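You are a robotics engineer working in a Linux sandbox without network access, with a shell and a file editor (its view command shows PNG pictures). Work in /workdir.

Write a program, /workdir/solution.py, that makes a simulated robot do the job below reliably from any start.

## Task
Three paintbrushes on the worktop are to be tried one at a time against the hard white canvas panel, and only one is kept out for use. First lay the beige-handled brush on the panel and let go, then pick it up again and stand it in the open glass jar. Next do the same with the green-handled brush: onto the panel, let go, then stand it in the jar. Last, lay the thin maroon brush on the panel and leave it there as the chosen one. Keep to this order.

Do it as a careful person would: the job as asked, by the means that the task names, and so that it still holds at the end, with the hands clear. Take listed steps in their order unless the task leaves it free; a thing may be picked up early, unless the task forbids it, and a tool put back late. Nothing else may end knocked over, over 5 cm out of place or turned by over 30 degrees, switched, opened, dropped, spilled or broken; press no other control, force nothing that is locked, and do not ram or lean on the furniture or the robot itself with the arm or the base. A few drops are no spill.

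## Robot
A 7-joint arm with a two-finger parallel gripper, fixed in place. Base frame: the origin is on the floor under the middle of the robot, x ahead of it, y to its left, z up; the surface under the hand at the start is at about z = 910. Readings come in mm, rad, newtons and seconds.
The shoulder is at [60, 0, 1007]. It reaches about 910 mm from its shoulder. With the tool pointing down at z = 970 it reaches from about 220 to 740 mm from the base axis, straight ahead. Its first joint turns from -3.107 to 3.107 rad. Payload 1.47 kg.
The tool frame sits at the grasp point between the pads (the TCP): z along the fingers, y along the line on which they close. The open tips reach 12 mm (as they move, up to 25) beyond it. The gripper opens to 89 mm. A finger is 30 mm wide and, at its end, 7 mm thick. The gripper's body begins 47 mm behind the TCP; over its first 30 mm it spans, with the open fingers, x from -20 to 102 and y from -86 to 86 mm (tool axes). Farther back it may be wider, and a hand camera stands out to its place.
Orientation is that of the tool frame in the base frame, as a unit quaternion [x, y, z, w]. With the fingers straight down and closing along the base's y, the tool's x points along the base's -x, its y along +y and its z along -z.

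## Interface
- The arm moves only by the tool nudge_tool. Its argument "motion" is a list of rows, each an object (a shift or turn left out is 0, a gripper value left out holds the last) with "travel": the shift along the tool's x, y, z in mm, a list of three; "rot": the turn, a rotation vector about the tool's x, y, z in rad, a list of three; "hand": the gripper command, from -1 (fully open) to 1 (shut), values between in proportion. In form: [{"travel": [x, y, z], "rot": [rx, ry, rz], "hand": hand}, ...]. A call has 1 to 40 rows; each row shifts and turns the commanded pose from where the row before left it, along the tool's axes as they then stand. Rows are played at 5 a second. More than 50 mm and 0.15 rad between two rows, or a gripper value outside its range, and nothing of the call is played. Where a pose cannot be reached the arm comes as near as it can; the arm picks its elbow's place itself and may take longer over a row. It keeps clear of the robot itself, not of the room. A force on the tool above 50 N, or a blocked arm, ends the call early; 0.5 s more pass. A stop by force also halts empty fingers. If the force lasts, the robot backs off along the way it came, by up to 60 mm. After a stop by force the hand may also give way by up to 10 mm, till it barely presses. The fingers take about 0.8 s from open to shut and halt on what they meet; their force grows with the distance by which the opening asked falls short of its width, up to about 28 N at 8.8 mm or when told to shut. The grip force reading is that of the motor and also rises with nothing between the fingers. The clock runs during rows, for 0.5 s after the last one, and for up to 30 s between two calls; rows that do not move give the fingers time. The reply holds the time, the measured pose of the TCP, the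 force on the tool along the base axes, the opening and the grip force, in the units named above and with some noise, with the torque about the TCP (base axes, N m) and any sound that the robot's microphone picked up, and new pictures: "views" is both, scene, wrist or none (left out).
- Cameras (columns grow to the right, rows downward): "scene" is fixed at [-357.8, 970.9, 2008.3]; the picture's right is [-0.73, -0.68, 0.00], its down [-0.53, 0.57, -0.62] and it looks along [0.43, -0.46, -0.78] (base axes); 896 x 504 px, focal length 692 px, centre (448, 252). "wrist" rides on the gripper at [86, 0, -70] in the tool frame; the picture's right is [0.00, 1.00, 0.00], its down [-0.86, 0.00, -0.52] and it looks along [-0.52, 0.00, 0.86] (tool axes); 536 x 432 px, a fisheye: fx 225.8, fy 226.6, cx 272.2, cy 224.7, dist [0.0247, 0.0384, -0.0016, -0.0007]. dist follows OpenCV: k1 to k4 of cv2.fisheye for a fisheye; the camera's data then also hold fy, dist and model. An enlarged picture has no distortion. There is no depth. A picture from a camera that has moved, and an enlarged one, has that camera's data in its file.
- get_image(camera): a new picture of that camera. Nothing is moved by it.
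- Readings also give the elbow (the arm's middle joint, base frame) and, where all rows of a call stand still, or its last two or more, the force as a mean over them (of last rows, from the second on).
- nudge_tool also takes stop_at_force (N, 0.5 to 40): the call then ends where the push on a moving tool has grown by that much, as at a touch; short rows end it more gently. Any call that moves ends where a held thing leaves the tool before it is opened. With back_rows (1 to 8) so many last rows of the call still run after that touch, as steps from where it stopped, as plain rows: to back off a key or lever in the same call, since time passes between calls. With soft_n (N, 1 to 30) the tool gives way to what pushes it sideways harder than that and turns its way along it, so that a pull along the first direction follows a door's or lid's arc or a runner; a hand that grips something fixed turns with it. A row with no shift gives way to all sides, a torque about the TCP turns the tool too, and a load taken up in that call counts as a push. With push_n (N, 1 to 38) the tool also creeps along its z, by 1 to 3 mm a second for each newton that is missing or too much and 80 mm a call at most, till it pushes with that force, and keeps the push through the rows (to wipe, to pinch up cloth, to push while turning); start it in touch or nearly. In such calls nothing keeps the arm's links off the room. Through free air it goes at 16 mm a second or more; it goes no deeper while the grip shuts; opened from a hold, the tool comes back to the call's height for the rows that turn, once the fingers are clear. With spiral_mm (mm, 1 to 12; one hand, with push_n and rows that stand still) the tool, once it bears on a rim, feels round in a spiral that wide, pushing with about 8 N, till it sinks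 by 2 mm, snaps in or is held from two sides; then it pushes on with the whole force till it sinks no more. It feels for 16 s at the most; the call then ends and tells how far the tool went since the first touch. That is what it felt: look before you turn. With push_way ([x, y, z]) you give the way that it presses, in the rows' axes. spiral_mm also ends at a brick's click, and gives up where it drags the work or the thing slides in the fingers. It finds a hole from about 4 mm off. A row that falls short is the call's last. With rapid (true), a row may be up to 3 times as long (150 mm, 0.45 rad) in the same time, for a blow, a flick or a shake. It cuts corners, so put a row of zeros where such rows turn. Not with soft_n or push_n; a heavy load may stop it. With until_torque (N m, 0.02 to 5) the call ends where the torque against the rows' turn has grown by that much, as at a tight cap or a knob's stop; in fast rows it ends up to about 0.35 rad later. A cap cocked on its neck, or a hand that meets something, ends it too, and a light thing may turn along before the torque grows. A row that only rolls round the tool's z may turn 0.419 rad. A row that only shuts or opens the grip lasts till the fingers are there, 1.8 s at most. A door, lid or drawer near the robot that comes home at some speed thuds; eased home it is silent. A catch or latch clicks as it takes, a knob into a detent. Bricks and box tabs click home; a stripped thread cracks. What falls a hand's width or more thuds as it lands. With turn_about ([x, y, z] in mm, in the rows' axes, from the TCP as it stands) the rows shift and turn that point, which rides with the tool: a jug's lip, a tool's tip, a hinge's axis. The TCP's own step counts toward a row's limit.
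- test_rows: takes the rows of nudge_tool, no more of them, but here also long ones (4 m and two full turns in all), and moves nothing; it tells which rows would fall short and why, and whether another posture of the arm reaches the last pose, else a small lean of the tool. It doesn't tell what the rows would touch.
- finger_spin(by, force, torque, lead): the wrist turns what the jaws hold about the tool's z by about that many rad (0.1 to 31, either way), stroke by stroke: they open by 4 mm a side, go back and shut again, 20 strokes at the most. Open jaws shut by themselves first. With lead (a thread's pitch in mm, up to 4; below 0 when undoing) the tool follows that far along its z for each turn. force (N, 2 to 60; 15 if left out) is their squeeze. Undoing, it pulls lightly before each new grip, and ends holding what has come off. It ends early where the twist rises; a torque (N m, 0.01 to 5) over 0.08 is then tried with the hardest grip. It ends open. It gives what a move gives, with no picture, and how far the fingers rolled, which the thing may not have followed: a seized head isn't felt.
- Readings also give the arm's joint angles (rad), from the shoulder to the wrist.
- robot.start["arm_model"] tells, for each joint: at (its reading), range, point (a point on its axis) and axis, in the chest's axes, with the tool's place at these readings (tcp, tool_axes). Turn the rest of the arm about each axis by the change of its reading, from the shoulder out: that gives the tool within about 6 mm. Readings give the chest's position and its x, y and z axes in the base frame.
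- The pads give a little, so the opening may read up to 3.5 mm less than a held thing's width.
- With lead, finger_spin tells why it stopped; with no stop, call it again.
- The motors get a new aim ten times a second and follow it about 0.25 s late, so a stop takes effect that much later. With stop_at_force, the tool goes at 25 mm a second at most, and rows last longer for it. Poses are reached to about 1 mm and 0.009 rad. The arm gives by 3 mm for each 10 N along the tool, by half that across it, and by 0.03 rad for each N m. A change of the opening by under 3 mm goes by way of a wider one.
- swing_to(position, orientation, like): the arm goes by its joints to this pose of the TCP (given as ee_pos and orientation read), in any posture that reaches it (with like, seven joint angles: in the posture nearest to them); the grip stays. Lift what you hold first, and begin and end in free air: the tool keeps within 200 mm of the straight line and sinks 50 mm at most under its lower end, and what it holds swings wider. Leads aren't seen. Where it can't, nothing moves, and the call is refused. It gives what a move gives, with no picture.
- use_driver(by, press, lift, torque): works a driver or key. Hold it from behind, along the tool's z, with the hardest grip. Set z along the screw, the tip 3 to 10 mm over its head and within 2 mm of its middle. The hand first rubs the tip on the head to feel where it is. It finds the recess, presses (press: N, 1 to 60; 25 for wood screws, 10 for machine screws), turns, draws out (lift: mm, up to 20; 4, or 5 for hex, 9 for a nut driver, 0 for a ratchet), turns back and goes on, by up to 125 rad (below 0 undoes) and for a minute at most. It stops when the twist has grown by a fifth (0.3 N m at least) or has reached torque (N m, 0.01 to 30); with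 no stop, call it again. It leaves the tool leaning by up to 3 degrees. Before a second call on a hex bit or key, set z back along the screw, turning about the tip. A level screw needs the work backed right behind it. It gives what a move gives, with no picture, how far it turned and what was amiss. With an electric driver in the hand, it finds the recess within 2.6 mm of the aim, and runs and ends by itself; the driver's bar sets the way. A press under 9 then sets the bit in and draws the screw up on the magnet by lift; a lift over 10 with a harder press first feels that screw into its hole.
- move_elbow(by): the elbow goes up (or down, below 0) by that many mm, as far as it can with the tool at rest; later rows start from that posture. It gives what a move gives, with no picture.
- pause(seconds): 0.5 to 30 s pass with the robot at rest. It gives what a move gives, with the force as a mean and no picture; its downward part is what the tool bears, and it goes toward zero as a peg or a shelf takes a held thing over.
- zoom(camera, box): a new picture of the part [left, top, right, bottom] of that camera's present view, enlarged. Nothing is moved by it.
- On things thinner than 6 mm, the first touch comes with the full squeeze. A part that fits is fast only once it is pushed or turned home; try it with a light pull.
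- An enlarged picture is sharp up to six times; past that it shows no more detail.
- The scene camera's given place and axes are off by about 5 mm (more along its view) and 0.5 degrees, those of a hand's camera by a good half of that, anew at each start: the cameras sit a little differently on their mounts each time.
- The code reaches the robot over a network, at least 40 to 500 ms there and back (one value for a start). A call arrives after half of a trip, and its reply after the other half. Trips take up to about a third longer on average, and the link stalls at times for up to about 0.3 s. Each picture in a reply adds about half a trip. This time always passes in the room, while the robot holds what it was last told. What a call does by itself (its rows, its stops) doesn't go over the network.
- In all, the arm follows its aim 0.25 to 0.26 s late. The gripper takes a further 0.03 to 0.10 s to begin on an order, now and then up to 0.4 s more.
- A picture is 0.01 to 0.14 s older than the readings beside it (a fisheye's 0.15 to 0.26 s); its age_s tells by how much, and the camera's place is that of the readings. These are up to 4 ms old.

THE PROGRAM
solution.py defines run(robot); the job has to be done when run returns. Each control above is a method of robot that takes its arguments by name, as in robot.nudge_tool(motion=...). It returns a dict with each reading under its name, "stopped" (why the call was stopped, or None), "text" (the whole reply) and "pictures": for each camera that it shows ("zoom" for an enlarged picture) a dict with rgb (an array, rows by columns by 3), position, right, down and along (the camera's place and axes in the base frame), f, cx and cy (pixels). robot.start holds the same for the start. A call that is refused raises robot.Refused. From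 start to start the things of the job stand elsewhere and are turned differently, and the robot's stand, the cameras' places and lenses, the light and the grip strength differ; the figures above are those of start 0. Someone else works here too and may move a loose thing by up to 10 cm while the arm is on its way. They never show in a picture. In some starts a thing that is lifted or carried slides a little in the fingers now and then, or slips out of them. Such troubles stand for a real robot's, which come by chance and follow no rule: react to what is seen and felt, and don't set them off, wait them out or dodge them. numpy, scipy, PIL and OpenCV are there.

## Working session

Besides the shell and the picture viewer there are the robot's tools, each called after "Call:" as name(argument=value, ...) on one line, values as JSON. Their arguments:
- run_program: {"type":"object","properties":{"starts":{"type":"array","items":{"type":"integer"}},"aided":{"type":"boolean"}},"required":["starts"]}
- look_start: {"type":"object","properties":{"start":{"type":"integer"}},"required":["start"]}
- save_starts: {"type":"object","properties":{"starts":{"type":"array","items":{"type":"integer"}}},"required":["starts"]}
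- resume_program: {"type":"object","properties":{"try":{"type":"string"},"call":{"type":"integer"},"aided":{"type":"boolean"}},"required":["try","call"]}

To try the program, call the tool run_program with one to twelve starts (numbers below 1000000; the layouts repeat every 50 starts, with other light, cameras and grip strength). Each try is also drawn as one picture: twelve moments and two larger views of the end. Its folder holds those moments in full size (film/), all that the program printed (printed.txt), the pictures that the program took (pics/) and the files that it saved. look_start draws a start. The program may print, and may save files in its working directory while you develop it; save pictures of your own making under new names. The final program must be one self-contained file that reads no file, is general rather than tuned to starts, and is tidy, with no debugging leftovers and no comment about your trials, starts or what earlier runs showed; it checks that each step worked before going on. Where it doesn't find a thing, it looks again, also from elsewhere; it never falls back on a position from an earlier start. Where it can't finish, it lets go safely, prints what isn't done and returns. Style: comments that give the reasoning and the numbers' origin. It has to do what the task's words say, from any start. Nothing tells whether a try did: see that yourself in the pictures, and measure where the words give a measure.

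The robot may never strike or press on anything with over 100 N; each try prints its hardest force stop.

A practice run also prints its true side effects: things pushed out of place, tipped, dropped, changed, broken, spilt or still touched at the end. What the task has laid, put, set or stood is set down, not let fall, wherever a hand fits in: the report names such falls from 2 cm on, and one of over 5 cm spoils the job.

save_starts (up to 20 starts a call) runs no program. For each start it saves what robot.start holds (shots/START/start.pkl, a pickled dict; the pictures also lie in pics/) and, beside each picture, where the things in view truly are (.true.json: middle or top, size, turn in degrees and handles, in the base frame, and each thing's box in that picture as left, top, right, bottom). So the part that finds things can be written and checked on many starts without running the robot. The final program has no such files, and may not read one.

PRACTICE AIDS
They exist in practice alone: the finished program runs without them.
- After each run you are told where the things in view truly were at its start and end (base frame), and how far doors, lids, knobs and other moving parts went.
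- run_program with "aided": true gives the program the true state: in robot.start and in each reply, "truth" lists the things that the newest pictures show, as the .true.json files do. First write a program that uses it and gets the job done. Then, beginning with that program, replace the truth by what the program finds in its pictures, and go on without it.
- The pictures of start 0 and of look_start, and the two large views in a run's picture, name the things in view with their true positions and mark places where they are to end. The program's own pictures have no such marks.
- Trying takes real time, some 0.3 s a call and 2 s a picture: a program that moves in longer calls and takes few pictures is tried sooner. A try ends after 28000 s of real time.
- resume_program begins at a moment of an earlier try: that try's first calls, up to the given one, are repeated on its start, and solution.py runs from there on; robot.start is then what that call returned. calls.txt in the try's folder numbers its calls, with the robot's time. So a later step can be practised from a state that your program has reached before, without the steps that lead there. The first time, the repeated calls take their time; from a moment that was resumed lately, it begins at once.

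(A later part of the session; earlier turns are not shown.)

```bash
cd /workdir; cat solution.py | sed -n 1,520p
```

```text
"""Try three paintbrushes on a canvas panel: stand two in a jar, leave the third.

The hand first surveys the worktop and calibrates both cameras on its paint
splashes. Every later step is planned against a model of what was seen, looked
at again just before contact, ended by touch, and checked in new pictures.

Lengths are in mm and angles in rad, in the base frame unless noted otherwise.
"""

import contextlib
import copy
import itertools
from collections import namedtuple

import cv2
import numpy as np
from scipy.optimize import least_squares
from scipy.spatial.transform import Rotation

# ----------------------------------------------------------------------------
# Dimensions. The worktop's height and the gripper's figures are from the task's
# description; the sizes of things and furniture are measured in pictures.
# ----------------------------------------------------------------------------

TOP = 910.0                  # height of the worktop
WALL = 620.0                 # from the worktop's front edge to the wall
SHELF = 375.0                # from that edge to the front of the shelf above
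SHELF_Z = 1380.0             # height of the shelf's underside
PANEL = (178.0, 127.0, 4.0)  # length, width, thickness
JAR_RADIUS = 36.0            # of its body, outside
JAR_MOUTH = 24.5             # radius of its neck, inside
JAR_RIM, JAR_FLOOR = TOP + 103.0, TOP + 4.0
FULL_OPENING = 89.0
UP = np.array([0.0, 0.0, 1.0])


class Setback(Exception):
    """A step did not work out; the job looks around and tries it again."""


class Lost(Setback):
    """A thing is nowhere to be seen, from any side."""


# ----------------------------------------------------------------------------
# Geometry. All of it works on single vectors and on stacks of them alike.
# ----------------------------------------------------------------------------

def norm(v):
    return np.linalg.norm(v, axis=-1)


def unit(v):
    return v / np.maximum(norm(v), 1e-9)[..., None]


def heading(angle):
    """Level unit vector at this angle from the base's x."""
    return np.stack([np.cos(angle), np.sin(angle), np.zeros_like(angle)], -1)


def bearing(v):
    return np.arctan2(v[..., 1], v[..., 0])


def at_height(p, z):
    return np.asarray(p, float) * [1, 1, 0] + np.multiply.outer(z, UP)


def apply(R, v):
    return np.einsum("...ij,...j->...i", R, v)


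def turn_between(R0, R1):
    """Rotation vector, in base axes, that takes R0 to R1."""
    return Rotation.from_matrix(R1 @ np.swapaxes(R0, -1, -2)).as_rotvec()


def ramp(x, low, high):
    return np.clip((x - low) / (high - low), 0, 1)


def combinations(*options):
    """Every combination of the options, as one array for each of them."""
    return [column.ravel() for column in np.meshgrid(*options, indexing="ij")]


# ----------------------------------------------------------------------------
# The arm
# ----------------------------------------------------------------------------

def tip_reach(opening):
    """How far the fingertips stand beyond the TCP.

    The fingers swing on 55 mm links; this gives the stated 12 mm when open and
    25 mm when nearly shut.
    """
    return np.sqrt(55.0 ** 2 - (opening / 2 - 9.0) ** 2) - 30.0


def hand_balls(opening):
    """The hand as balls (x, y, z, radius) in the tool frame, the pads first."""
    half, tip = opening / 2, tip_reach(opening)
    pads = [(x, side * (half + 5.5), tip - back, 5.5)
            for side in (1, -1) for x in (-9, 0, 9) for back in (6, 15, 24)]
    links = [(x, side * y, z, r) for side in (1, -1) for x, y, z, r in (
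        (-6, half + 11, tip - 38, 11), (6, half + 11, tip - 38, 11),
        (0, half + 19, tip - 58, 18), (0, 0.65 * half + 41, 0.6 * tip - 76, 18),
        (0, 29, -68, 24), (0, 20, -97, 35), (0, 15, -126, 39), (0, 44, -160, 14))]
    body = [(0, 0, -68, 24), (0, 0, -160, 44), (-45, 0, -95, 29)]
    camera = [(91, 0, -78, 20), (68, 0, -92, 12), (48, 0, -108, 12)]
    return np.array(pads + links + body + camera, float)


PAD_BALLS = 18                         # how many of the balls are the pads
PAD = np.array([0.0, 0.0, 18.0])       # where the pads hold what they took off a surface
CAMERA = np.array([86.0, 0.0, -70.0])  # the hand's camera, in the tool frame


def place_balls(balls, p, R):
    """Balls given in the tool frame, for tool poses p, R."""
    centres = p[..., None, :] + balls[..., :3] @ np.swapaxes(R, -1, -2)
    radii = np.broadcast_to(balls[..., 3:], centres.shape[:-1] + (1,))
    return np.concatenate([centres, radii], -1)


class Arm:
    """Kinematics from robot.start["arm_model"], for stacks of postures."""

    def __init__(self, start):
        model, chest = start["arm_model"], np.array(start["chest position"])
        self.rest = np.array(model["at"])
        self.low, self.high = np.array(model["range"]).T
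        self.axes = unit(np.array(model["axis"], float))
        self.points = np.array(model["point"]) + chest
        self.tcp = np.array(model["tcp"]) + chest
        self.tool = np.array(model["tool_axes"]).T
        self.shoulder = self.points[1]

    def forward(self, q):
        """TCP, tool axes, and each joint's point and axis."""
        R = np.broadcast_to(np.eye(3), (len(q), 3, 3))
        shift, points, axes = np.zeros((len(q), 3)), [], []
        for point, axis, angle in zip(self.points, self.axes, (q - self.rest).T):
            points.append(R @ point + shift)
            axes.append(R @ axis)
            K, angle = np.cross(np.eye(3), axis), angle[:, None, None]
            R = R @ (np.eye(3) + np.sin(angle) * K + (1 - np.cos(angle)) * (K @ K))
            shift = points[-1] - R @ point
        return R @ self.tcp + shift, R @ self.tool, np.stack(points, 1), np.stack(axes, 1)

    def solve(self, p, R, q, rounds):
        """Postures for the poses by least joint motion, as nudge_tool finds them.

        With R = None the tool may turn as it likes.
        """
        lever = 300.0    # weighs mm against rad: about the length of a link
        for _ in range(rounds):
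            tcp, tool, points, axes = self.forward(q)
            error = np.hstack([(p - tcp) / lever, turn_between(tool, tool if R is None else R)])
            J = np.concatenate([np.cross(axes, tcp[:, None] - points) / lever, axes], -1)
            if R is None:
                J[..., 3:] *= 0.1
            gram = np.swapaxes(J, 1, 2) @ J + 1e-3 * np.eye(6)
            step = (J @ np.linalg.solve(gram, error[..., None]))[..., 0]
            q = q + step / np.maximum(1, np.abs(step).max(1, keepdims=True) / 0.5)
        return q, norm(error) < 0.005

    def postures(self, p, R):
        """Several postures for each pose: the index of the pose, and the joints."""
        index, swivel, wrist = combinations(range(len(p)), (-0.8, 0.0, 0.8), (0.9, -0.7))
        q = np.tile([0, 0.2, 0, 1.5, 0, 0, 0.0], (len(index), 1))
        q[:, 0] = bearing(p[index] - 200 * R[index, :, 2] - self.shoulder) + swivel
        q[:, 2], q[:, 5] = -swivel, wrist
        # Start the last joint at the roll that suits the pose best.
        spin = np.swapaxes(self.forward(q)[1], 1, 2) @ R[index]
        q[:, 6] = np.arctan2(spin[:, 1, 0] - spin[:, 0, 1], spin[:, 0, 0] + spin[:, 1, 1])
        q, found = self.solve(p[index], R[index], q, 22)
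        middle = (self.low + self.high) / 2
        q = (q - middle + np.pi) % (2 * np.pi) + middle - np.pi
        found &= self.slack(q) > 0
        return index[found], q[found]

    def slack(self, q):
        """How far the joints are from their stops, and the elbow from stretched or folded."""
        # The links have a crank, so the arm is stretched at an elbow angle of 0.42.
        stops = np.minimum(q - self.low, self.high - q).min(-1) - 0.12
        return np.minimum(stops, np.minimum(q[..., 3] - 0.55, 2.75 - q[..., 3]))

    def balls(self, q):
        """The links as balls, sized from pictures of the arm."""
        _, _, P, A = self.forward(q)
        wrist, forearm = P[:, 4], A[:, 4]
        crown, flange = P[:, 6] - 95 * A[:, 6], P[:, 6] - 30 * A[:, 6]
        links = [(P[:, 1], P[:, 2] - 50 * A[:, 3], 70),
                 (P[:, 3] - 70 * A[:, 3], P[:, 3] + 20 * A[:, 3], 60),
                 (wrist - 280 * forearm, wrist - 140 * forearm, 52),
                 (wrist - 110 * forearm - 35 * A[:, 5], wrist - 60 * A[:, 5], 46),
                 (wrist, crown, 49), (wrist, flange, 46), (crown, flange, 46)]
        return np.stack([np.column_stack([a + t * (b - a), np.full(len(q), radius)])
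                         for a, b, radius in links for t in (0, 0.5, 1)], 1)


# ----------------------------------------------------------------------------
# Pictures
# ----------------------------------------------------------------------------

def interpolate(image, pixels):
    """An image's values at these pixels; 0 outside it."""
    flat = pixels.astype(np.float32).reshape(-1, 2)
    # remap wants a map of under 32767 columns, so the list is folded into rows.
    folded = np.resize(flat, (len(flat) // 1024 + 1, 1024, 2))
    values = cv2.remap(np.asarray(image, np.float32), folded, None, cv2.INTER_LINEAR)
    values = values.reshape((-1,) + image.shape[2:])[:len(flat)]
    return values.reshape(pixels.shape[:-1] + image.shape[2:])


class Lens:
    """Where a camera is and how it maps points to pixels."""

    def __init__(self, data, correction):
        self.data = data
        self.fisheye = data.get("model") == "fisheye"
        self.focal = np.array([data["f"], data.get("fy", data["f"])])
        self.centre = np.array([data["cx"], data["cy"]])
        self.size = np.array(data["rgb"].shape[1::-1])
        self.correct(correction)

    def correct(self, correction):
        """Shift and turn the stated pose, along the camera's own axes."""
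        stated = np.column_stack([self.data[k] for k in ("right", "down", "along")])
        self.position = self.data["position"] + stated @ correction[:3]
        self.axes = stated @ Rotation.from_rotvec(correction[3:]).as_matrix()

    def bend(self, angle):
        """A fisheye's picture radius, in focal lengths, for an angle off its axis."""
        return angle * np.polyval([*self.data["dist"][::-1], 1], angle ** 2)

    def project(self, points):
        local = (points - self.position) @ self.axes
        flat, depth = local[..., :2], local[..., 2]
        if self.fisheye:
            angle = np.arctan2(norm(flat), depth)
            flat, valid = unit(flat) * self.bend(angle)[..., None], angle < 1.1
        else:
            flat, valid = flat / np.maximum(depth, 1)[..., None], depth > 1
        return np.where(valid[..., None], self.centre + self.focal * flat, -1e4)

    def rays(self, pixels):
        flat = (pixels - self.centre) / self.focal
        if self.fisheye:
            table = np.linspace(0, 1.5, 300)
            angle = np.interp(norm(flat), self.bend(table), table)
            flat = unit(flat) * np.tan(angle)[..., None]
        return unit(flat @ self.axes[:, :2].T + self.axes[:, 2])

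    def on_level(self, pixels, z):
        rays = self.rays(pixels)
        return self.position + rays * ((z - self.position[2]) / rays[..., 2:])


class View(Lens):
    """A picture, with the parts masked that the robot itself covers."""

    def __init__(self, camera, data, correction, robot_balls):
        super().__init__(data, correction)
        self.camera = camera
        self.matches = {}
        pixels = np.stack(np.meshgrid(*[np.arange(0.5, n, 2) for n in self.size]), -1)
        rays, centres = self.rays(pixels), robot_balls[:, :3] - self.position
        # A ball hides the rays within its cone; 2 mm are added for the model's error.
        cone = np.sqrt(np.maximum(norm(centres) ** 2 - (robot_balls[:, 3] + 2) ** 2, 1))
        free = np.array([(row @ centres.T < cone).all(-1) for row in rays])
        if self.fisheye:
            free &= rays @ self.axes[:, 2] > np.cos(1.08)    # its picture ends in a circle
        self.free = cv2.resize(free.astype(np.float32), tuple(self.size))
        # Colours are kept as log ratios to the worktop's white, the commonest bright
        # colour. That takes out each camera's exposure and cast.
        rgb = data["rgb"].astype(np.float32) + 8
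        room = rgb[::2, ::2][free] if free.any() else rgb[0]
        grey = room.min(1)
        low, high = np.percentile(grey, (65, 92))
        self.shade = np.log(rgb / np.median(room[(grey >= low) & (grey <= high)], 0))

    def match(self, colour):
        """How well each pixel fits the colour, from 0 to 1."""
        if colour not in self.matches:
            red, green, blue = np.moveaxis(self.shade, 2, 0)
            chroma = (red - (green + blue) / 2) + 0.866j * (green - blue)
            chroma = chroma * np.exp(-1j * np.radians(colour.hue))
            light = self.shade.mean(2)
            fit = (ramp(chroma.real, 0.3 * colour.strength, colour.strength)
                   * ramp(colour.spread * chroma.real + 0.08 - np.abs(chroma.imag), 0, 0.08)
                   * ramp(light - colour.darkest, 0, 0.2) * ramp(colour.lightest - light, 0, 0.3))
            self.matches = {colour: fit.astype(np.float32)}    # one at a time spares memory
        return self.matches[colour]

    def sample(self, image, points):
        return interpolate(image, self.project(points))

    def sees(self, points):
        return self.sample(self.free, points) > 0.99


class Grid:
    """A level raster of points about a centre, for pictures seen from straight above."""

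    def __init__(self, centre, along, half_sizes, step):
        self.step, self.along, self.across = step, along, np.cross(UP, along)
        a, b = np.meshgrid(*[np.arange(-h, h + step, step) for h in half_sizes])
        self.flat = (at_height(centre, 0.0) + a[..., None] * along
                     + b[..., None] * self.across)

    def points(self, z):
        return self.flat + z * UP

    def point(self, column, row, z):
        steps = np.multiply.outer(column, self.along) + np.multiply.outer(row, self.across)
        return self.flat[0, 0] + self.step * steps + z * UP

    def sample(self, image, points):
        axes = np.column_stack([self.along, self.across]) / self.step
        return interpolate(image, (points - self.flat[0, 0]) @ axes)


def find_front_edge(views):
    """The worktop's front edge: its inward normal and its distance from the base.

    It is the longest straight line with the dark floor on the robot's side and
    the white top beyond.
    """
    angles, distances = np.radians(np.arange(-180, 180)), np.arange(150, 560, 4.0)
    rise = np.zeros((len(angles), len(distances) - 4))
    for view in views:
        whiteness = np.minimum(np.exp(view.shade.min(2)), 1)
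        for a, angle in enumerate(angles):
            points = (heading(angle) * distances[:, None, None] + TOP * UP
                      + heading(angle + np.pi / 2) * np.arange(-500, 501, 20.0)[:, None])
            white, seen = view.sample(whiteness, points), view.sees(points)
            rise[a] += ((white[4:] - white[:-4]) * (seen[4:] & seen[:-4])).sum(1)
    a, d = np.unravel_index(np.argmax(rise), rise.shape)
    return heading(angles[a]), distances[d + 2]


def match_splashes(views, grid):
    """Pixels that show the same spot of the worktop, for each pair of views."""
    half, reach = 16, 24     # in grid steps; the reach covers the scene camera's error
    points = grid.points(TOP)
    maps = [cv2.GaussianBlur(v.sample(v.shade, points), (0, 0), 1) for v in views]
    box = np.ones((2 * half + 5,) * 2, np.uint8)
    whole = [cv2.erode(np.uint8(v.sees(points)), box, borderValue=0) for v in views]
    pairs = []
    for i, j in itertools.combinations(range(len(views)), 2):
        room = np.pad((whole[i] & whole[j])[half + reach:-half - reach,
                                            half + reach:-half - reach], half + reach)
        corners = cv2.goodFeaturesToTrack(maps[i].mean(2), 80, 0.02, half, mask=room,
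                                          blockSize=half)
        found = []
        for x, y in [] if corners is None else corners[:, 0].astype(int):
            patch = maps[i][y - half:y + half + 1, x - half:x + half + 1]
            area = maps[j][y - half - reach:y + half + reach + 1,
                           x - half - reach:x + half + reach + 1]
            fit = cv2.matchTemplate(area, patch, cv2.TM_CCOEFF_NORMED)
            _, best, _, (u, v) = cv2.minMaxLoc(fit[1:-1, 1:-1])
            if best > 0.92:
                # A parabola through the peak and its neighbours refines the match.
                du, dv = [(c - a) / (2 * (2 * b - a - c) + 1e-9)
                          for a, b, c in (fit[v + 1, u:u + 3], fit[v:v + 3, u + 1])]
                found.append((x, y, x + u + 1 + du - reach, y + v + 1 + dv - reach))
        if found:
            x0, y0, x1, y1 = np.array(found).T
            pairs.append((views[i], views[i].project(grid.point(x0, y0, TOP)),
                          views[j], views[j].project(grid.point(x1, y1, TOP))))
    return pairs


def calibrate(views, grid):
    """Corrections to both cameras' poses that make all views agree on the worktop."""
    # The stated errors: 5 mm and 0.5 degrees (more along the view), the hand's half that.
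    spread = np.array([3, 3, 3, .005, .005, .005, 5, 5, 10, .009, .009, .009])
    pairs = match_splashes(views, grid)

    def corrections(x):
        return {"wrist": (x * spread)[:6], "scene": (x * spread)[6:]}

    def misfit(x):
        for view in views:
            view.correct(corrections(x)[view.camera])
        gaps = [(a.on_level(pa, TOP) - b.on_level(pb, TOP))[:, :2].ravel()
                for a, pa, b, pb in pairs]
        return np.concatenate(gaps + [0.5 * x])

    # The wide first pass finds the basin; the second drops matches on raised things.
    x = np.zeros(12)
    for scale in (4.0, 0.6):
        x = least_squares(misfit, x, loss="cauchy", f_scale=scale).x
    misfit(x)
    return corrections(x)


# ----------------------------------------------------------------------------
# Finding things. Each finder scores a shape against all given views at once, so
# glare or a hidden part in one view does no harm.
# ----------------------------------------------------------------------------

# Hue in degrees, its tolerance as a slope, the chroma that counts in full, and
# the limits of lightness; all in the log ratios of View.shade.
Colour = namedtuple("Colour", "hue spread strength darkest lightest")
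BEIGE = Colour(42, 0.12, 0.42, -1.1, 0.3)
GREEN = Colour(143, 0.35, 0.30, -2.6, 0.0)
MAROON = Colour(0, 0.35, 0.10, -2.6, -0.25)
ORANGE = Colour(35, 0.15, 0.90, -1.9, 0.1)

# Outline: the radius at distances from the brush's middle, from tail to bristles.
# The coloured handle ends at the ferrule.
Brush = namedtuple("Brush", "name colour stations radii ferrule")
FLAT = (-120, -50, 0, 20, 53, 65, 93, 120), (3.0, 5.2, 6.5, 6.8, 5.2, 5.2, 9.5, 11.0), 53
THIN = (-100, -50, 0, 20, 54, 86, 100), (2.0, 3.1, 4.1, 4.3, 3.4, 2.6, 2.6), 54
BEIGE_BRUSH = Brush("beige brush", BEIGE, *FLAT)
GREEN_BRUSH = Brush("green brush", GREEN, *FLAT)
MAROON_BRUSH = Brush("maroon brush", MAROON, *THIN)
BRUSHES = BEIGE_BRUSH, GREEN_BRUSH, MAROON_BRUSH    # in the task's order

# A brush's middle and its axis toward the bristles, or the panel's middle and
# its long side.
Pose = namedtuple("Pose", "centre axis")

RANDOM = np.random.default_rng(0)
# Added to a score where the thing was last seen, as it is mostly still there. It
# is half of the least score that counts as a sighting, so it can't make one alone.
STAY = 0.08
LENGTHWISE = range(-90, 91, 3)    # how far a brush's middle may be from a spot of its handle


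def radius_at(brush, s):
    return np.interp(s, brush.stations, brush.radii)


def along(pose, s):
    """Points at these distances along the axis."""
    return pose.centre[..., None, :] + np.asarray(s)[:, None] * pose.axis[..., None, :]


def shift_between(brush, a, b):
    """How far the ends of a brush are apart in two poses."""
    ends = [brush.stations[0], brush.stations[-1]]
    return norm(along(a, ends) - along(b, ends)).max(-1)


def lies(pose):
    return abs(pose.axis[2]) < 0.1


def stands(pose):
    """With its tail on the jar's floor, a brush can lean by 30 degrees at most."""
    return pose.axis[2] > 0.85


def station(grasp):
    """Where on a brush the pads are, for its pose in the tool frame."""
    return ((PAD - grasp.centre) * grasp.axis).sum(-1)


def climb(score, guesses, steps):
    """The best parameters near the guesses, by a random search that narrows."""
    for scale in (1.0, 1.0, 0.6, 0.35, 0.2, 0.1):
        best = guesses[np.argsort(-score(guesses))[:6]]
        noise = RANDOM.normal(size=(30,) + best.shape) * np.multiply(steps, scale)
        guesses = np.vstack([best, *(best + noise)])
    return guesses[np.argmax(score(guesses))]


def peaks(score, count, radius):
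    """The highest (column, row, value) of a map, at least radius cells apart."""
    score, found = score.astype(np.float32), []
    for _ in range(count):
        _, value, _, place = cv2.minMaxLoc(score)
        found.append((*place, value))
        cv2.circle(score, place, int(radius), -1.0, -1)
    return found


def blend(views, points, read):
    """Mean of read(view) over the views that see each point."""
    total, count = 0, 0
    for view in views:
        seen = view.sees(points)
        total, count = total + seen * read(view), count + seen
    # The added half view keeps what only one view shows from counting in full.
    return total / (count + 0.5)


def colour_at(views, colour, points):
    return blend(views, points, lambda view: view.sample(view.match(colour), points))


def brush_evidence(brush, views, pose, drift=None, tcp=None):
    """A score for placing a brush at the poses, and the share of its handle that fits.

    The handle has to have its colour, with none of it on either side. The head
    has to stand out from its sides, which tells it from the tail. The steps at
    the tail, the ferrule and the bristles' tip fix the place along the axis.
    Drift tells how far to one side each camera shows it; tcp is for a held brush.
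    """
    tail, tip = brush.stations[0], brush.stations[-1]
    inward = np.array([5, 1.5, -1.5, -5])
    parts = [np.linspace(tail + 4, brush.ferrule - 4, 24), tail + inward, brush.ferrule - inward,
             np.linspace(brush.ferrule + 12, tip - 8, 6), tip - 1 - inward]
    s, cuts = np.concatenate(parts), np.cumsum([len(part) for part in parts])
    radius, axis = radius_at(brush, s)[:, None], along(pose, s)
    # Three points across the brush and one on each side of it. The ferrule's edge
    # is a ring, so there they are raised onto the surface that faces the camera.
    offsets = np.hstack([radius * [-0.6, 0, 0.6], (radius + 2.5) * [-1, 1]])
    at_ferrule = np.abs(s - brush.ferrule) < 6
    lifts = radius * [0.8, 1, 0.8, 0, 0] * at_ferrule[:, None]
    direction = pose.axis[..., None, :]
    score = shown = visible = 0
    for view in views:
        side = unit(np.cross(direction, axis - view.position))
        aside = offsets if drift is None else offsets + drift[view.camera][..., None, None]
```

```bash
cd /workdir; cat solution.py | sed -n 520,900p
```

```text
        aside = offsets if drift is None else offsets + drift[view.camera][..., None, None]
        points = (axis[..., None, :] + aside[..., None] * side[..., None, :]
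                  + lifts[..., None] * np.cross(direction, side)[..., None, :])
        pixels = view.project(points)
        colour = interpolate(view.match(brush.colour), pixels)
        shade = interpolate(view.shade, pixels)
        handle = colour[..., :3].mean(-1) - colour[..., 3:].max(-1)
        if tcp is not None:
            # In the fingers' shadow the handle is nearly black; only the ferrule stays grey.
            grey = ramp(shade.mean(-1), -1.6, -1.2) * ramp(np.ptp(shade, axis=-1), 0.6, 0.35)
            # Both sides of the ferrule go by one rule, or the change of rule would be a step.
            shaded = norm(along(pose, np.where(at_ferrule, brush.ferrule, s)) - tcp) < 40
            handle = np.where(shaded, 1 - grey[..., :3].mean(-1), handle)
        contrast = norm(shade[..., :3, None, :] - shade[..., None, 3:, :]).min(-1).mean(-1)
        fit = np.where(np.arange(len(s)) < cuts[2], handle, ramp(contrast, 0.15, 0.6))
        fits, seen = np.split(fit, cuts[:-1], -1), np.split(view.sees(axis), cuts[:-1], -1)
        # Means rather than sums, or a pose would gain by sliding into view. Seen
        # end-on, any patch of the colour would fit, and the steps are blurred.
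        broadside = norm(np.cross(pose.axis, unit(pose.centre - view.position)))
        for k, weight in ((0, 1.0), (3, 0.25)):
            mean = (fits[k] * seen[k]).sum(-1) / (seen[k].sum(-1) + 1)
            score = score + weight * mean * ramp(broadside, 0.1, 0.3)
        for k, weight in ((1, 0.35), (2, 0.35), (4, 0.2)):
            step = fits[k] @ [0.5, 0.5, -0.5, -0.5] - 0.25
            score = score + weight * step * seen[k].all(-1) * ramp(broadside, 0.3, 0.6)
        shown, visible = shown + (fits[0] * seen[0]).sum(-1), visible + seen[0].sum(-1)
    return score, shown / (visible + 4)


def over_panel(panel, point):
    offset = point - panel.centre
    return ((np.abs(offset @ panel.axis) < PANEL[0] / 2)
            & (np.abs(offset @ np.cross(UP, panel.axis)) < PANEL[1] / 2))


def find_lying_brush(brush, views, grid, panel, last=None):
    """A brush that lies on the worktop or on the panel."""
    rest = TOP + radius_at(brush, 20)
    colour = colour_at(views, brush.colour, grid.points(rest + PANEL[2] / 2))
    # A bar as long as the handle, less its flanks, is tried in every direction.
    angles, bar = np.radians(np.arange(0, 180, 4)), Grid(0 * UP, grid.along, (80, 80), grid.step)
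    fit, turn = np.full(colour.shape, -1.0), np.zeros(colour.shape)
    for angle in angles:
        length, width = (np.abs(bar.flat @ heading(way)) for way in (angle, angle + np.pi / 2))
        core, flank = (length < 75) & (width < 4), (length < 75) & (width > 9) & (width < 15)
        new = cv2.filter2D(colour, -1, core / core.sum() - flank / flank.sum())
        fit, turn = np.maximum(fit, new), np.where(new > fit, angle, turn)
    # Ten places are followed up, as a rail that mirrors the red floor can take several.
    lines = [(*grid.point(column, row, 0.0)[:2], turn[row, column], 0)
             for column, row, _ in peaks(fit, 10, 40 / grid.step)]
    if last is not None:
        lines += [(*last.centre[:2], bearing(last.axis), drift) for drift in (-5, -2.5, 0, 2.5, 5)]

    def pose_of(x):
        spot = at_height(x[..., :3], TOP)
        return Pose(at_height(spot, rest + PANEL[2] * over_panel(panel, spot)), heading(x[..., 2]))

    # The cameras may still be a thin handle's width apart; it lies midway between them.
    def evidence(x):
        return brush_evidence(brush, views, pose_of(x), {"wrist": x[..., 3], "scene": -x[..., 3]})

    # With its ends hidden, a handle fits either way round; it is mostly as it was.
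    def score(x):
        moved = 0 if last is None else np.minimum(shift_between(brush, last, pose_of(x)) / 30, 1)
        return evidence(x)[0] - 0.3 * moved - 0.03 * np.abs(x[..., 3])

    def search(lines, ahead=0, aside=0, apart=0, flip=0):
        guesses, (ahead, aside, apart, flip) = [], combinations(ahead, aside, apart, flip)
        for x, y, angle, drift in lines:
            spot = x + 1j * y + (ahead + 1j * aside) * np.exp(1j * angle)
            guesses += zip(spot.real, spot.imag, angle + flip, (drift + apart) * np.cos(flip))
        return climb(score, np.array(guesses), (2, 2, 0.025, 1.5))

    # The passes settle the line, each camera's share of it, then the place for each way round.
    line = search(lines, ahead=LENGTHWISE, flip=(0, np.pi))
    line = search([line], aside=range(-7, 8), apart=range(-7, 8))
    best = max((search([line], ahead=LENGTHWISE, flip=flip) for flip in (0, np.pi)), key=score)
    return pose_of(best), evidence(best)[1]


def find_held_brush(brush, views, grasp, p, R):
    """How a brush sits in the fingers now, in the tool frame.

    Between the flat pads it can slide, shift and pivot in the tool's x-z plane,
    and its round belly lets it skew a little out of that plane.
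    """
    grip = grasp.centre + station(grasp) * grasp.axis
    normal = np.cross([0, 1, 0], grasp.axis)

    def in_hand(x):
        slide, shift, pivot, skew = np.moveaxis(x[..., :4, None], -2, 0)
        axis = unit(np.cos(pivot) * grasp.axis + np.sin(pivot) * normal + skew * [0, 1, 0])
        reach = slide - station(grasp)
        return Pose(grip + shift * normal + reach * axis, axis)

    def evidence(x):
        held = in_hand(x)
        pose = Pose(p + held.centre @ R.T, held.axis @ R.T)
        return brush_evidence(brush, views, pose, {"wrist": x[..., 4], "scene": x[..., 5]}, p)

    # The hand's camera lies in that plane and hardly sees a pivot, and the scene
    # camera is up to 3 mm off this far above the worktop. So where the pictures
    # leave it open, a pull keeps the grasp as it was. It takes a knock to pivot a
    # brush, but then any angle is as likely, so that part of the pull is capped.
    def score(x):
        return (evidence(x)[0] - 0.05 * norm(x / (6, 2, np.inf, 0.04, 3, 3))
                - np.minimum(2.5 * np.abs(x[..., 2]), 0.4))

    # The grasp as it was is refined first, then weighed against slides and pivots.
    best, three = np.zeros(6), np.array([-1, 0, 1])
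    for changes in (combinations(4 * three, 0, 0, 0.015 * three, 1.2 * three, 3 * three),
                    combinations(range(-48, 49, 3), 0, np.arange(-36, 37) * 0.025, 0, 0, 0)):
        best = climb(score, best + np.column_stack(changes), (2, 1, 0.015, 0.006, 0.5, 1.5))
    return in_hand(best), evidence(best)[1]


def standing_pose(brush, jar, offsets):
    """A brush in the jar, from where its tail is on the floor and its handle in the mouth."""
    def within(offset, radius):
        return (offset * np.minimum(1, radius / (norm(offset) + 1e-9))[..., None]) @ np.eye(2, 3)

    tail = at_height(jar, JAR_FLOOR) + within(offsets[..., :2], JAR_RADIUS - 3)
    axis = unit(at_height(jar, JAR_RIM) + within(offsets[..., 2:], JAR_MOUTH - 2) - tail)
    return Pose(tail - brush.stations[0] * axis, axis)


def find_standing_brush(brush, views, jar):
    """A brush that leans in the jar, its tail against the wall and its handle on the rim."""
    def evidence(x):
        return brush_evidence(brush, views, standing_pose(brush, jar, x))

    a, b = combinations(*[np.radians(np.arange(0, 360, 10))] * 2)
    guesses = np.hstack([29 * heading(a)[:, :2], 18 * heading(b)[:, :2]])
    best = climb(lambda x: evidence(x)[0], guesses, (4, 4, 2, 2))
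    # Half of the handle is behind glass, which washes its colour out.
    return standing_pose(brush, jar, best), 3 * evidence(best)[1]


def fit_propped_brush(brush, views, guesses):
    """The best pose near the guesses that is too steep to lie and too flat to stand."""
    def pose_of(x):
        rise = np.copysign(np.clip(np.abs(x[..., 4:]), 0.17, 0.95), x[..., 4:])
        return Pose(x[..., :3], np.cos(rise) * heading(x[..., 3]) + np.sin(rise) * UP)

    start = np.column_stack([guesses.centre, bearing(guesses.axis), np.arcsin(guesses.axis[:, 2])])
    pose = pose_of(climb(lambda x: brush_evidence(brush, views, pose_of(x))[0], start,
                         (2, 2, 2, 0.025, 0.025)))
    return pose, brush_evidence(brush, views, pose)[1]


def find_propped_brush(brush, views, grid):
    """A brush that has fallen with one end up: against a thing, or across the jar's neck."""
    # Level by level, the small spots that have its colour from all sides.
    spots = []
    for z in np.arange(TOP + 10, TOP + 200, 8):
        level = colour_at(views, brush.colour, grid.points(z))
        spots += [(value, *grid.point(column, row, z))
                  for column, row, value in peaks(level - cv2.blur(level, (9, 9)), 3, 6)]
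    spots = np.array(sorted(spots)[-30:])[:, 1:]
    # Lines through any two spots are tried first, then the place and way round on the best.
    a, b = (spots[k] for k in combinations(*[range(len(spots))] * 2))
    line, _ = fit_propped_brush(brush, views, Pose((a + b) / 2, unit(b - a)))
    ahead, way = combinations(LENGTHWISE, (1, -1))
    return fit_propped_brush(brush, views, Pose(along(line, ahead), np.outer(way, line.axis)))


def edge_directions(views, grid, z, full, thin_lines=False):
    """Edges in the level z as complex numbers of twice their normal's angle.

    Doubling makes both sides of a line add up. A contrast of `full` for each
    grid step counts in full, so that bold splashes don't outweigh faint edges.
    """
    points = grid.points(z)

    def read(view):
        light = view.sample(view.shade.mean(2), points)
        if thin_lines:
            disc = cv2.getStructuringElement(cv2.MORPH_ELLIPSE, (5, 5))
            light = cv2.morphologyEx(light, cv2.MORPH_BLACKHAT, disc)
        light = cv2.GaussianBlur(light, (0, 0), 0.7)
        slope = (cv2.Sobel(light, -1, 1, 0) + 1j * cv2.Sobel(light, -1, 0, 1)) / 8
        return slope ** 2 / (np.abs(slope) ** 2 + full ** 2)

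    return blend(views, points, read)


def correlate(image, template):
    """Agreement of a real or complex map with a template, at each place."""
    return sum(cv2.filter2D(np.float32(part(image)), -1, np.float32(part(template)),
                            borderType=cv2.BORDER_CONSTANT)
               for part in (np.real, np.imag) if part(template).any())


def plane(half, step):
    """Places about a template's middle, as complex numbers."""
    ticks = np.arange(-(half // step), half // step + 1) * step
    return ticks + 1j * ticks[:, None]


def bell(distance, width):
    """A band along an outline, with a sum of 1."""
    band = np.exp(-0.5 * (distance / width) ** 2)
    return band / band.sum()


def ring_score(views, grid, rings, full, thin_lines):
    """How well each place fits as the middle of level rings, given as (height, radius)."""
    place = plane(40, grid.step)
    return np.mean([correlate(edge_directions(views, grid, TOP + height, full, thin_lines),
                              bell(np.abs(place) - radius, 1.4) * np.exp(2j * np.angle(place)))
                    for height, radius in rings], 0)


def find_jar(views, grid, last=None):
    """The glass shows as thin dark rings at its rim and at the bead below it."""
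    score = ring_score(views, grid, ((102, 26), (88, 28)), 0.04, True)
    if last is not None:
        score += STAY * (norm(grid.points(TOP) - last) < 10)
    (column, row, value), = peaks(score, 1, 0)
    return grid.point(column, row, TOP), value


def find_panel(views, grid, last=None):
    """The panel is as white as the worktop: it is four faint edges around a blank."""
    points = grid.points(TOP + PANEL[2] / 2)
    edges = edge_directions(views, grid, TOP + PANEL[2] / 2, 0.015)
    seen = blend(views, points, lambda view: 1.0)
    # The hand's shadow takes up to 0.6 off the white; anything darker isn't the canvas.
    dark = blend(views, points,
                 lambda view: ramp(view.sample(view.shade.min(2), points), -0.6, -0.9))
    blank = (seen > 0) * np.maximum(1 - 0.6 * np.abs(edges) - dark, 0)
    # The best place for each turn of the outline is a first guess.
    place = plane(115, grid.step)
    guesses = [(*last.centre[:2], bearing(last.axis))] if last else []
    for angle in np.radians(np.arange(0, 180, 3)):
        turned = place * np.exp(-1j * angle)
        a, b = np.abs(turned.real) - PANEL[0] / 2, np.abs(turned.imag) - PANEL[1] / 2
        outside = np.maximum(a, b)
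        normal = np.sign(a - b) * np.exp(2j * angle)
        outline = (bell(outside, 1.5) - bell(outside + 6, 1.5)) * normal
        fit = correlate(edges, outline) * correlate(blank, (outside < -5) / np.sum(outside < -5))
        guesses += [(*grid.point(column, row, 0.0)[:2], bearing(grid.along) + angle)
                    for column, row, _ in peaks(fit, 3, 20)]
    # Points on the four sides and inside, as complex numbers along and across the panel.
    normals, t = 1j ** np.arange(4)[:, None], np.linspace(-0.95, 0.95, 24)
    sides = normals * (np.array([PANEL[:2], PANEL[1::-1]] * 2) / 2 @ [np.ones(24), 1j * t])
    inside = (80 * t[::2] + 55j * t[::2, None]).ravel()

    def score(x):
        turn = np.exp(1j * x[:, 2, None, None])

        def at(image, local):
            spot = x[:, 0, None, None] + 1j * x[:, 1, None, None] + turn * local
            return grid.sample(image, np.stack([spot.real, spot.imag, 0 * spot.real], -1))

        def edge(local):
            expected = (turn * normals * np.exp(-1j * bearing(grid.along))) ** 2
            return at(edges.real, local) * expected.real + at(edges.imag, local) * expected.imag

        # No such edge may run just inside, which keeps the fit off the panel's shadow.
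        fit = (edge(sides) - np.maximum(edge(sides - 4.5 * normals), 0)).mean(-1)
        # The roots make four faint sides worth more than two bold ones.
        fit = np.sqrt(np.maximum(fit, 0) / (at(seen, sides).mean(-1) + 0.2)).mean(-1) ** 2
        stays = last and ((norm(x[:, :2] - last.centre[:2]) < 10)
                          & (np.abs(heading(x[:, 2]) @ last.axis) > 0.995))
        return fit * at(blank, inside).mean((1, 2)) + (STAY * stays if last else 0)

    best = climb(score, np.array(guesses), (1.5, 1.5, 0.015))
    return Pose(at_height(best, TOP + PANEL[2]), heading(best[2])), score(best[None])[0]


def column_score(views, grid, slices):
    """How well each place fits a stack of discs, given as (colour, height, radius)."""
    place, score = plane(40, grid.step), 1
    for colour, height, radius in slices:
        disc = np.abs(place) < radius
        level = colour_at(views, colour, grid.points(TOP + height))
        score = score * correlate(level, disc / disc.sum())
    return np.maximum(score, 0) ** (1 / len(slices))


def cylinder(centre, radius, bottom, top):
    """An upright obstacle, with its heights counted from the worktop."""
    return (*centre[:2], radius, TOP + bottom, TOP + top)


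def find_bystanders(views, grid, jar):
    """Cylinders around the things that stand higher than a fingertip."""
    cylinders, taken = [], [jar]

    def claim(score, least):
        # Two things can't stand within 55 mm of each other.
        for place in taken:
            score = score * (norm(grid.points(TOP) - place) > 55)
        (column, row, value), = peaks(score, 1, 0)
        if value > least:
            taken.append(grid.point(column, row, TOP))
        return taken[-1:] if value > least else []

    for mister in claim(column_score(views, grid, ((GREEN, 70, 25), (GREEN, 100, 25),
                                                   (GREEN, 130, 14), (ORANGE, 162, 14))), 0.2):
        # Its orange trigger and nozzle tell which way its flat body and head lie.
        ways = heading(np.radians(np.arange(0, 360, 5)))
        marks = [colour_at(views, ORANGE, mister + out * ways + height * UP)
                 for out, height in ((42, 162), (42, 175), (40, 186), (52, 214))]
        way = ways[np.argmax(cv2.blur(np.sum(marks, 0), (1, 3)))]
        cylinders += [cylinder(mister + out * way, 28, 0, 120) for out in (-14, 14)]
        cylinders += [cylinder(mister + out * way, radius, 120, 226)
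                      for out, radius in ((-24, 21), (-2, 21), (20, 18), (43, 16))]
    for pump in claim(column_score(views, grid, ((GREEN, 90, 40), (GREEN, 115, 40))), 0.2):
        # Its white spout can't be told from the wall, so it gets room on all sides.
        cylinders += [cylinder(pump, 48, 0, 200), cylinder(pump, 78, 165, 200)]
    for stamp in claim(column_score(views, grid, ((BEIGE, 15, 14), (BEIGE, 62, 12))), 0.2):
        cylinders += [cylinder(stamp, 35, 0, 25), cylinder(stamp, 20, 0, 80)]
    cups = ring_score(views, grid, ((52, 30), (1, 22)), 0.02, False)
    for cup in claim(cups, 0.15) + claim(cups, 0.15):
        cylinders.append(cylinder(cup, 32, 0, 53))
    return cylinders


# ----------------------------------------------------------------------------
# Planning. Many ways to do a step are checked against the room, and the one
# with the most space and the least motion is taken.
# ----------------------------------------------------------------------------

HOVER = 90.0     # the hand waits this high over a grasp; its camera then sees a whole brush
SPREAD = 32.0    # opening around a handle: 9 mm to spare on each side of the thickest


def corner_gap(a, b):
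    """Signed distance to the region where both a and b are below 0."""
    return np.hypot(np.maximum(a, 0), np.maximum(b, 0)) + np.minimum(np.maximum(a, b), 0)


def cylinder_gap(balls, cylinders):
    """The least distance of each set of balls from upright cylinders."""
    x, y, z, radius = np.moveaxis(balls.astype(np.float32), -1, 0)
    gap = np.full(x.shape[:-1], 500.0)
    for cx, cy, size, bottom, top in np.float32(cylinders):
        outside = corner_gap(np.hypot(x - cx, y - cy) - size, np.maximum(bottom - z, z - top))
        gap = np.minimum(gap, (outside - radius).min(-1))
    return gap


def brush_balls(brush, pose):
    s = np.linspace(brush.stations[0], brush.stations[-1], 19)
    centres = along(pose, s)
    radii = np.broadcast_to(radius_at(brush, s)[:, None], centres.shape[:-1] + (1,))
    return np.concatenate([centres, radii], -1)


def shortfall(gap, least, ample):
    """A cost that grows from 0 to 1 as a gap shrinks, and is endless below the least."""
    return np.where(gap < least, np.inf, ramp(gap, ample, least) ** 2)


def some_cheap(cost, count):
    """Of very many choices, a varied lot of the cheaper ones will do."""
    order = np.argsort(cost + RANDOM.uniform(0, 3, len(cost)))[:count]
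    return order[np.isfinite(cost[order])]


def pick_from(stack, index):
    """The same index into each field of a Pose, an Entry or Ways."""
    return type(stack)(*(field[index] for field in stack))


def grasps(brush, stations, tilts, camera_sides):
    """Ways to hold a lying brush, as its poses in the tool frame.

    A positive tilt points the fingers toward the tail, and camera side 1 puts
    the camera there. The fingertips' lowest corner stays 1 mm off the surface.
    """
    stations = np.maximum(stations, brush.stations[0] + 25)    # the pads are 30 mm wide
    s, tilt, side = (c[:, None] for c in combinations(stations, np.radians(tilts), camera_sides))
    x, _, z = np.eye(3)
    axis = -side * np.cos(tilt) * x - np.sin(tilt) * z
    up = side * np.sin(tilt) * x - np.cos(tilt) * z
    corner = -15 * side * np.sign(tilt) * x + tip_reach(SPREAD) * z
    return Pose(corner + (radius_at(brush, 20) - 1) * up - s * axis, axis)
```

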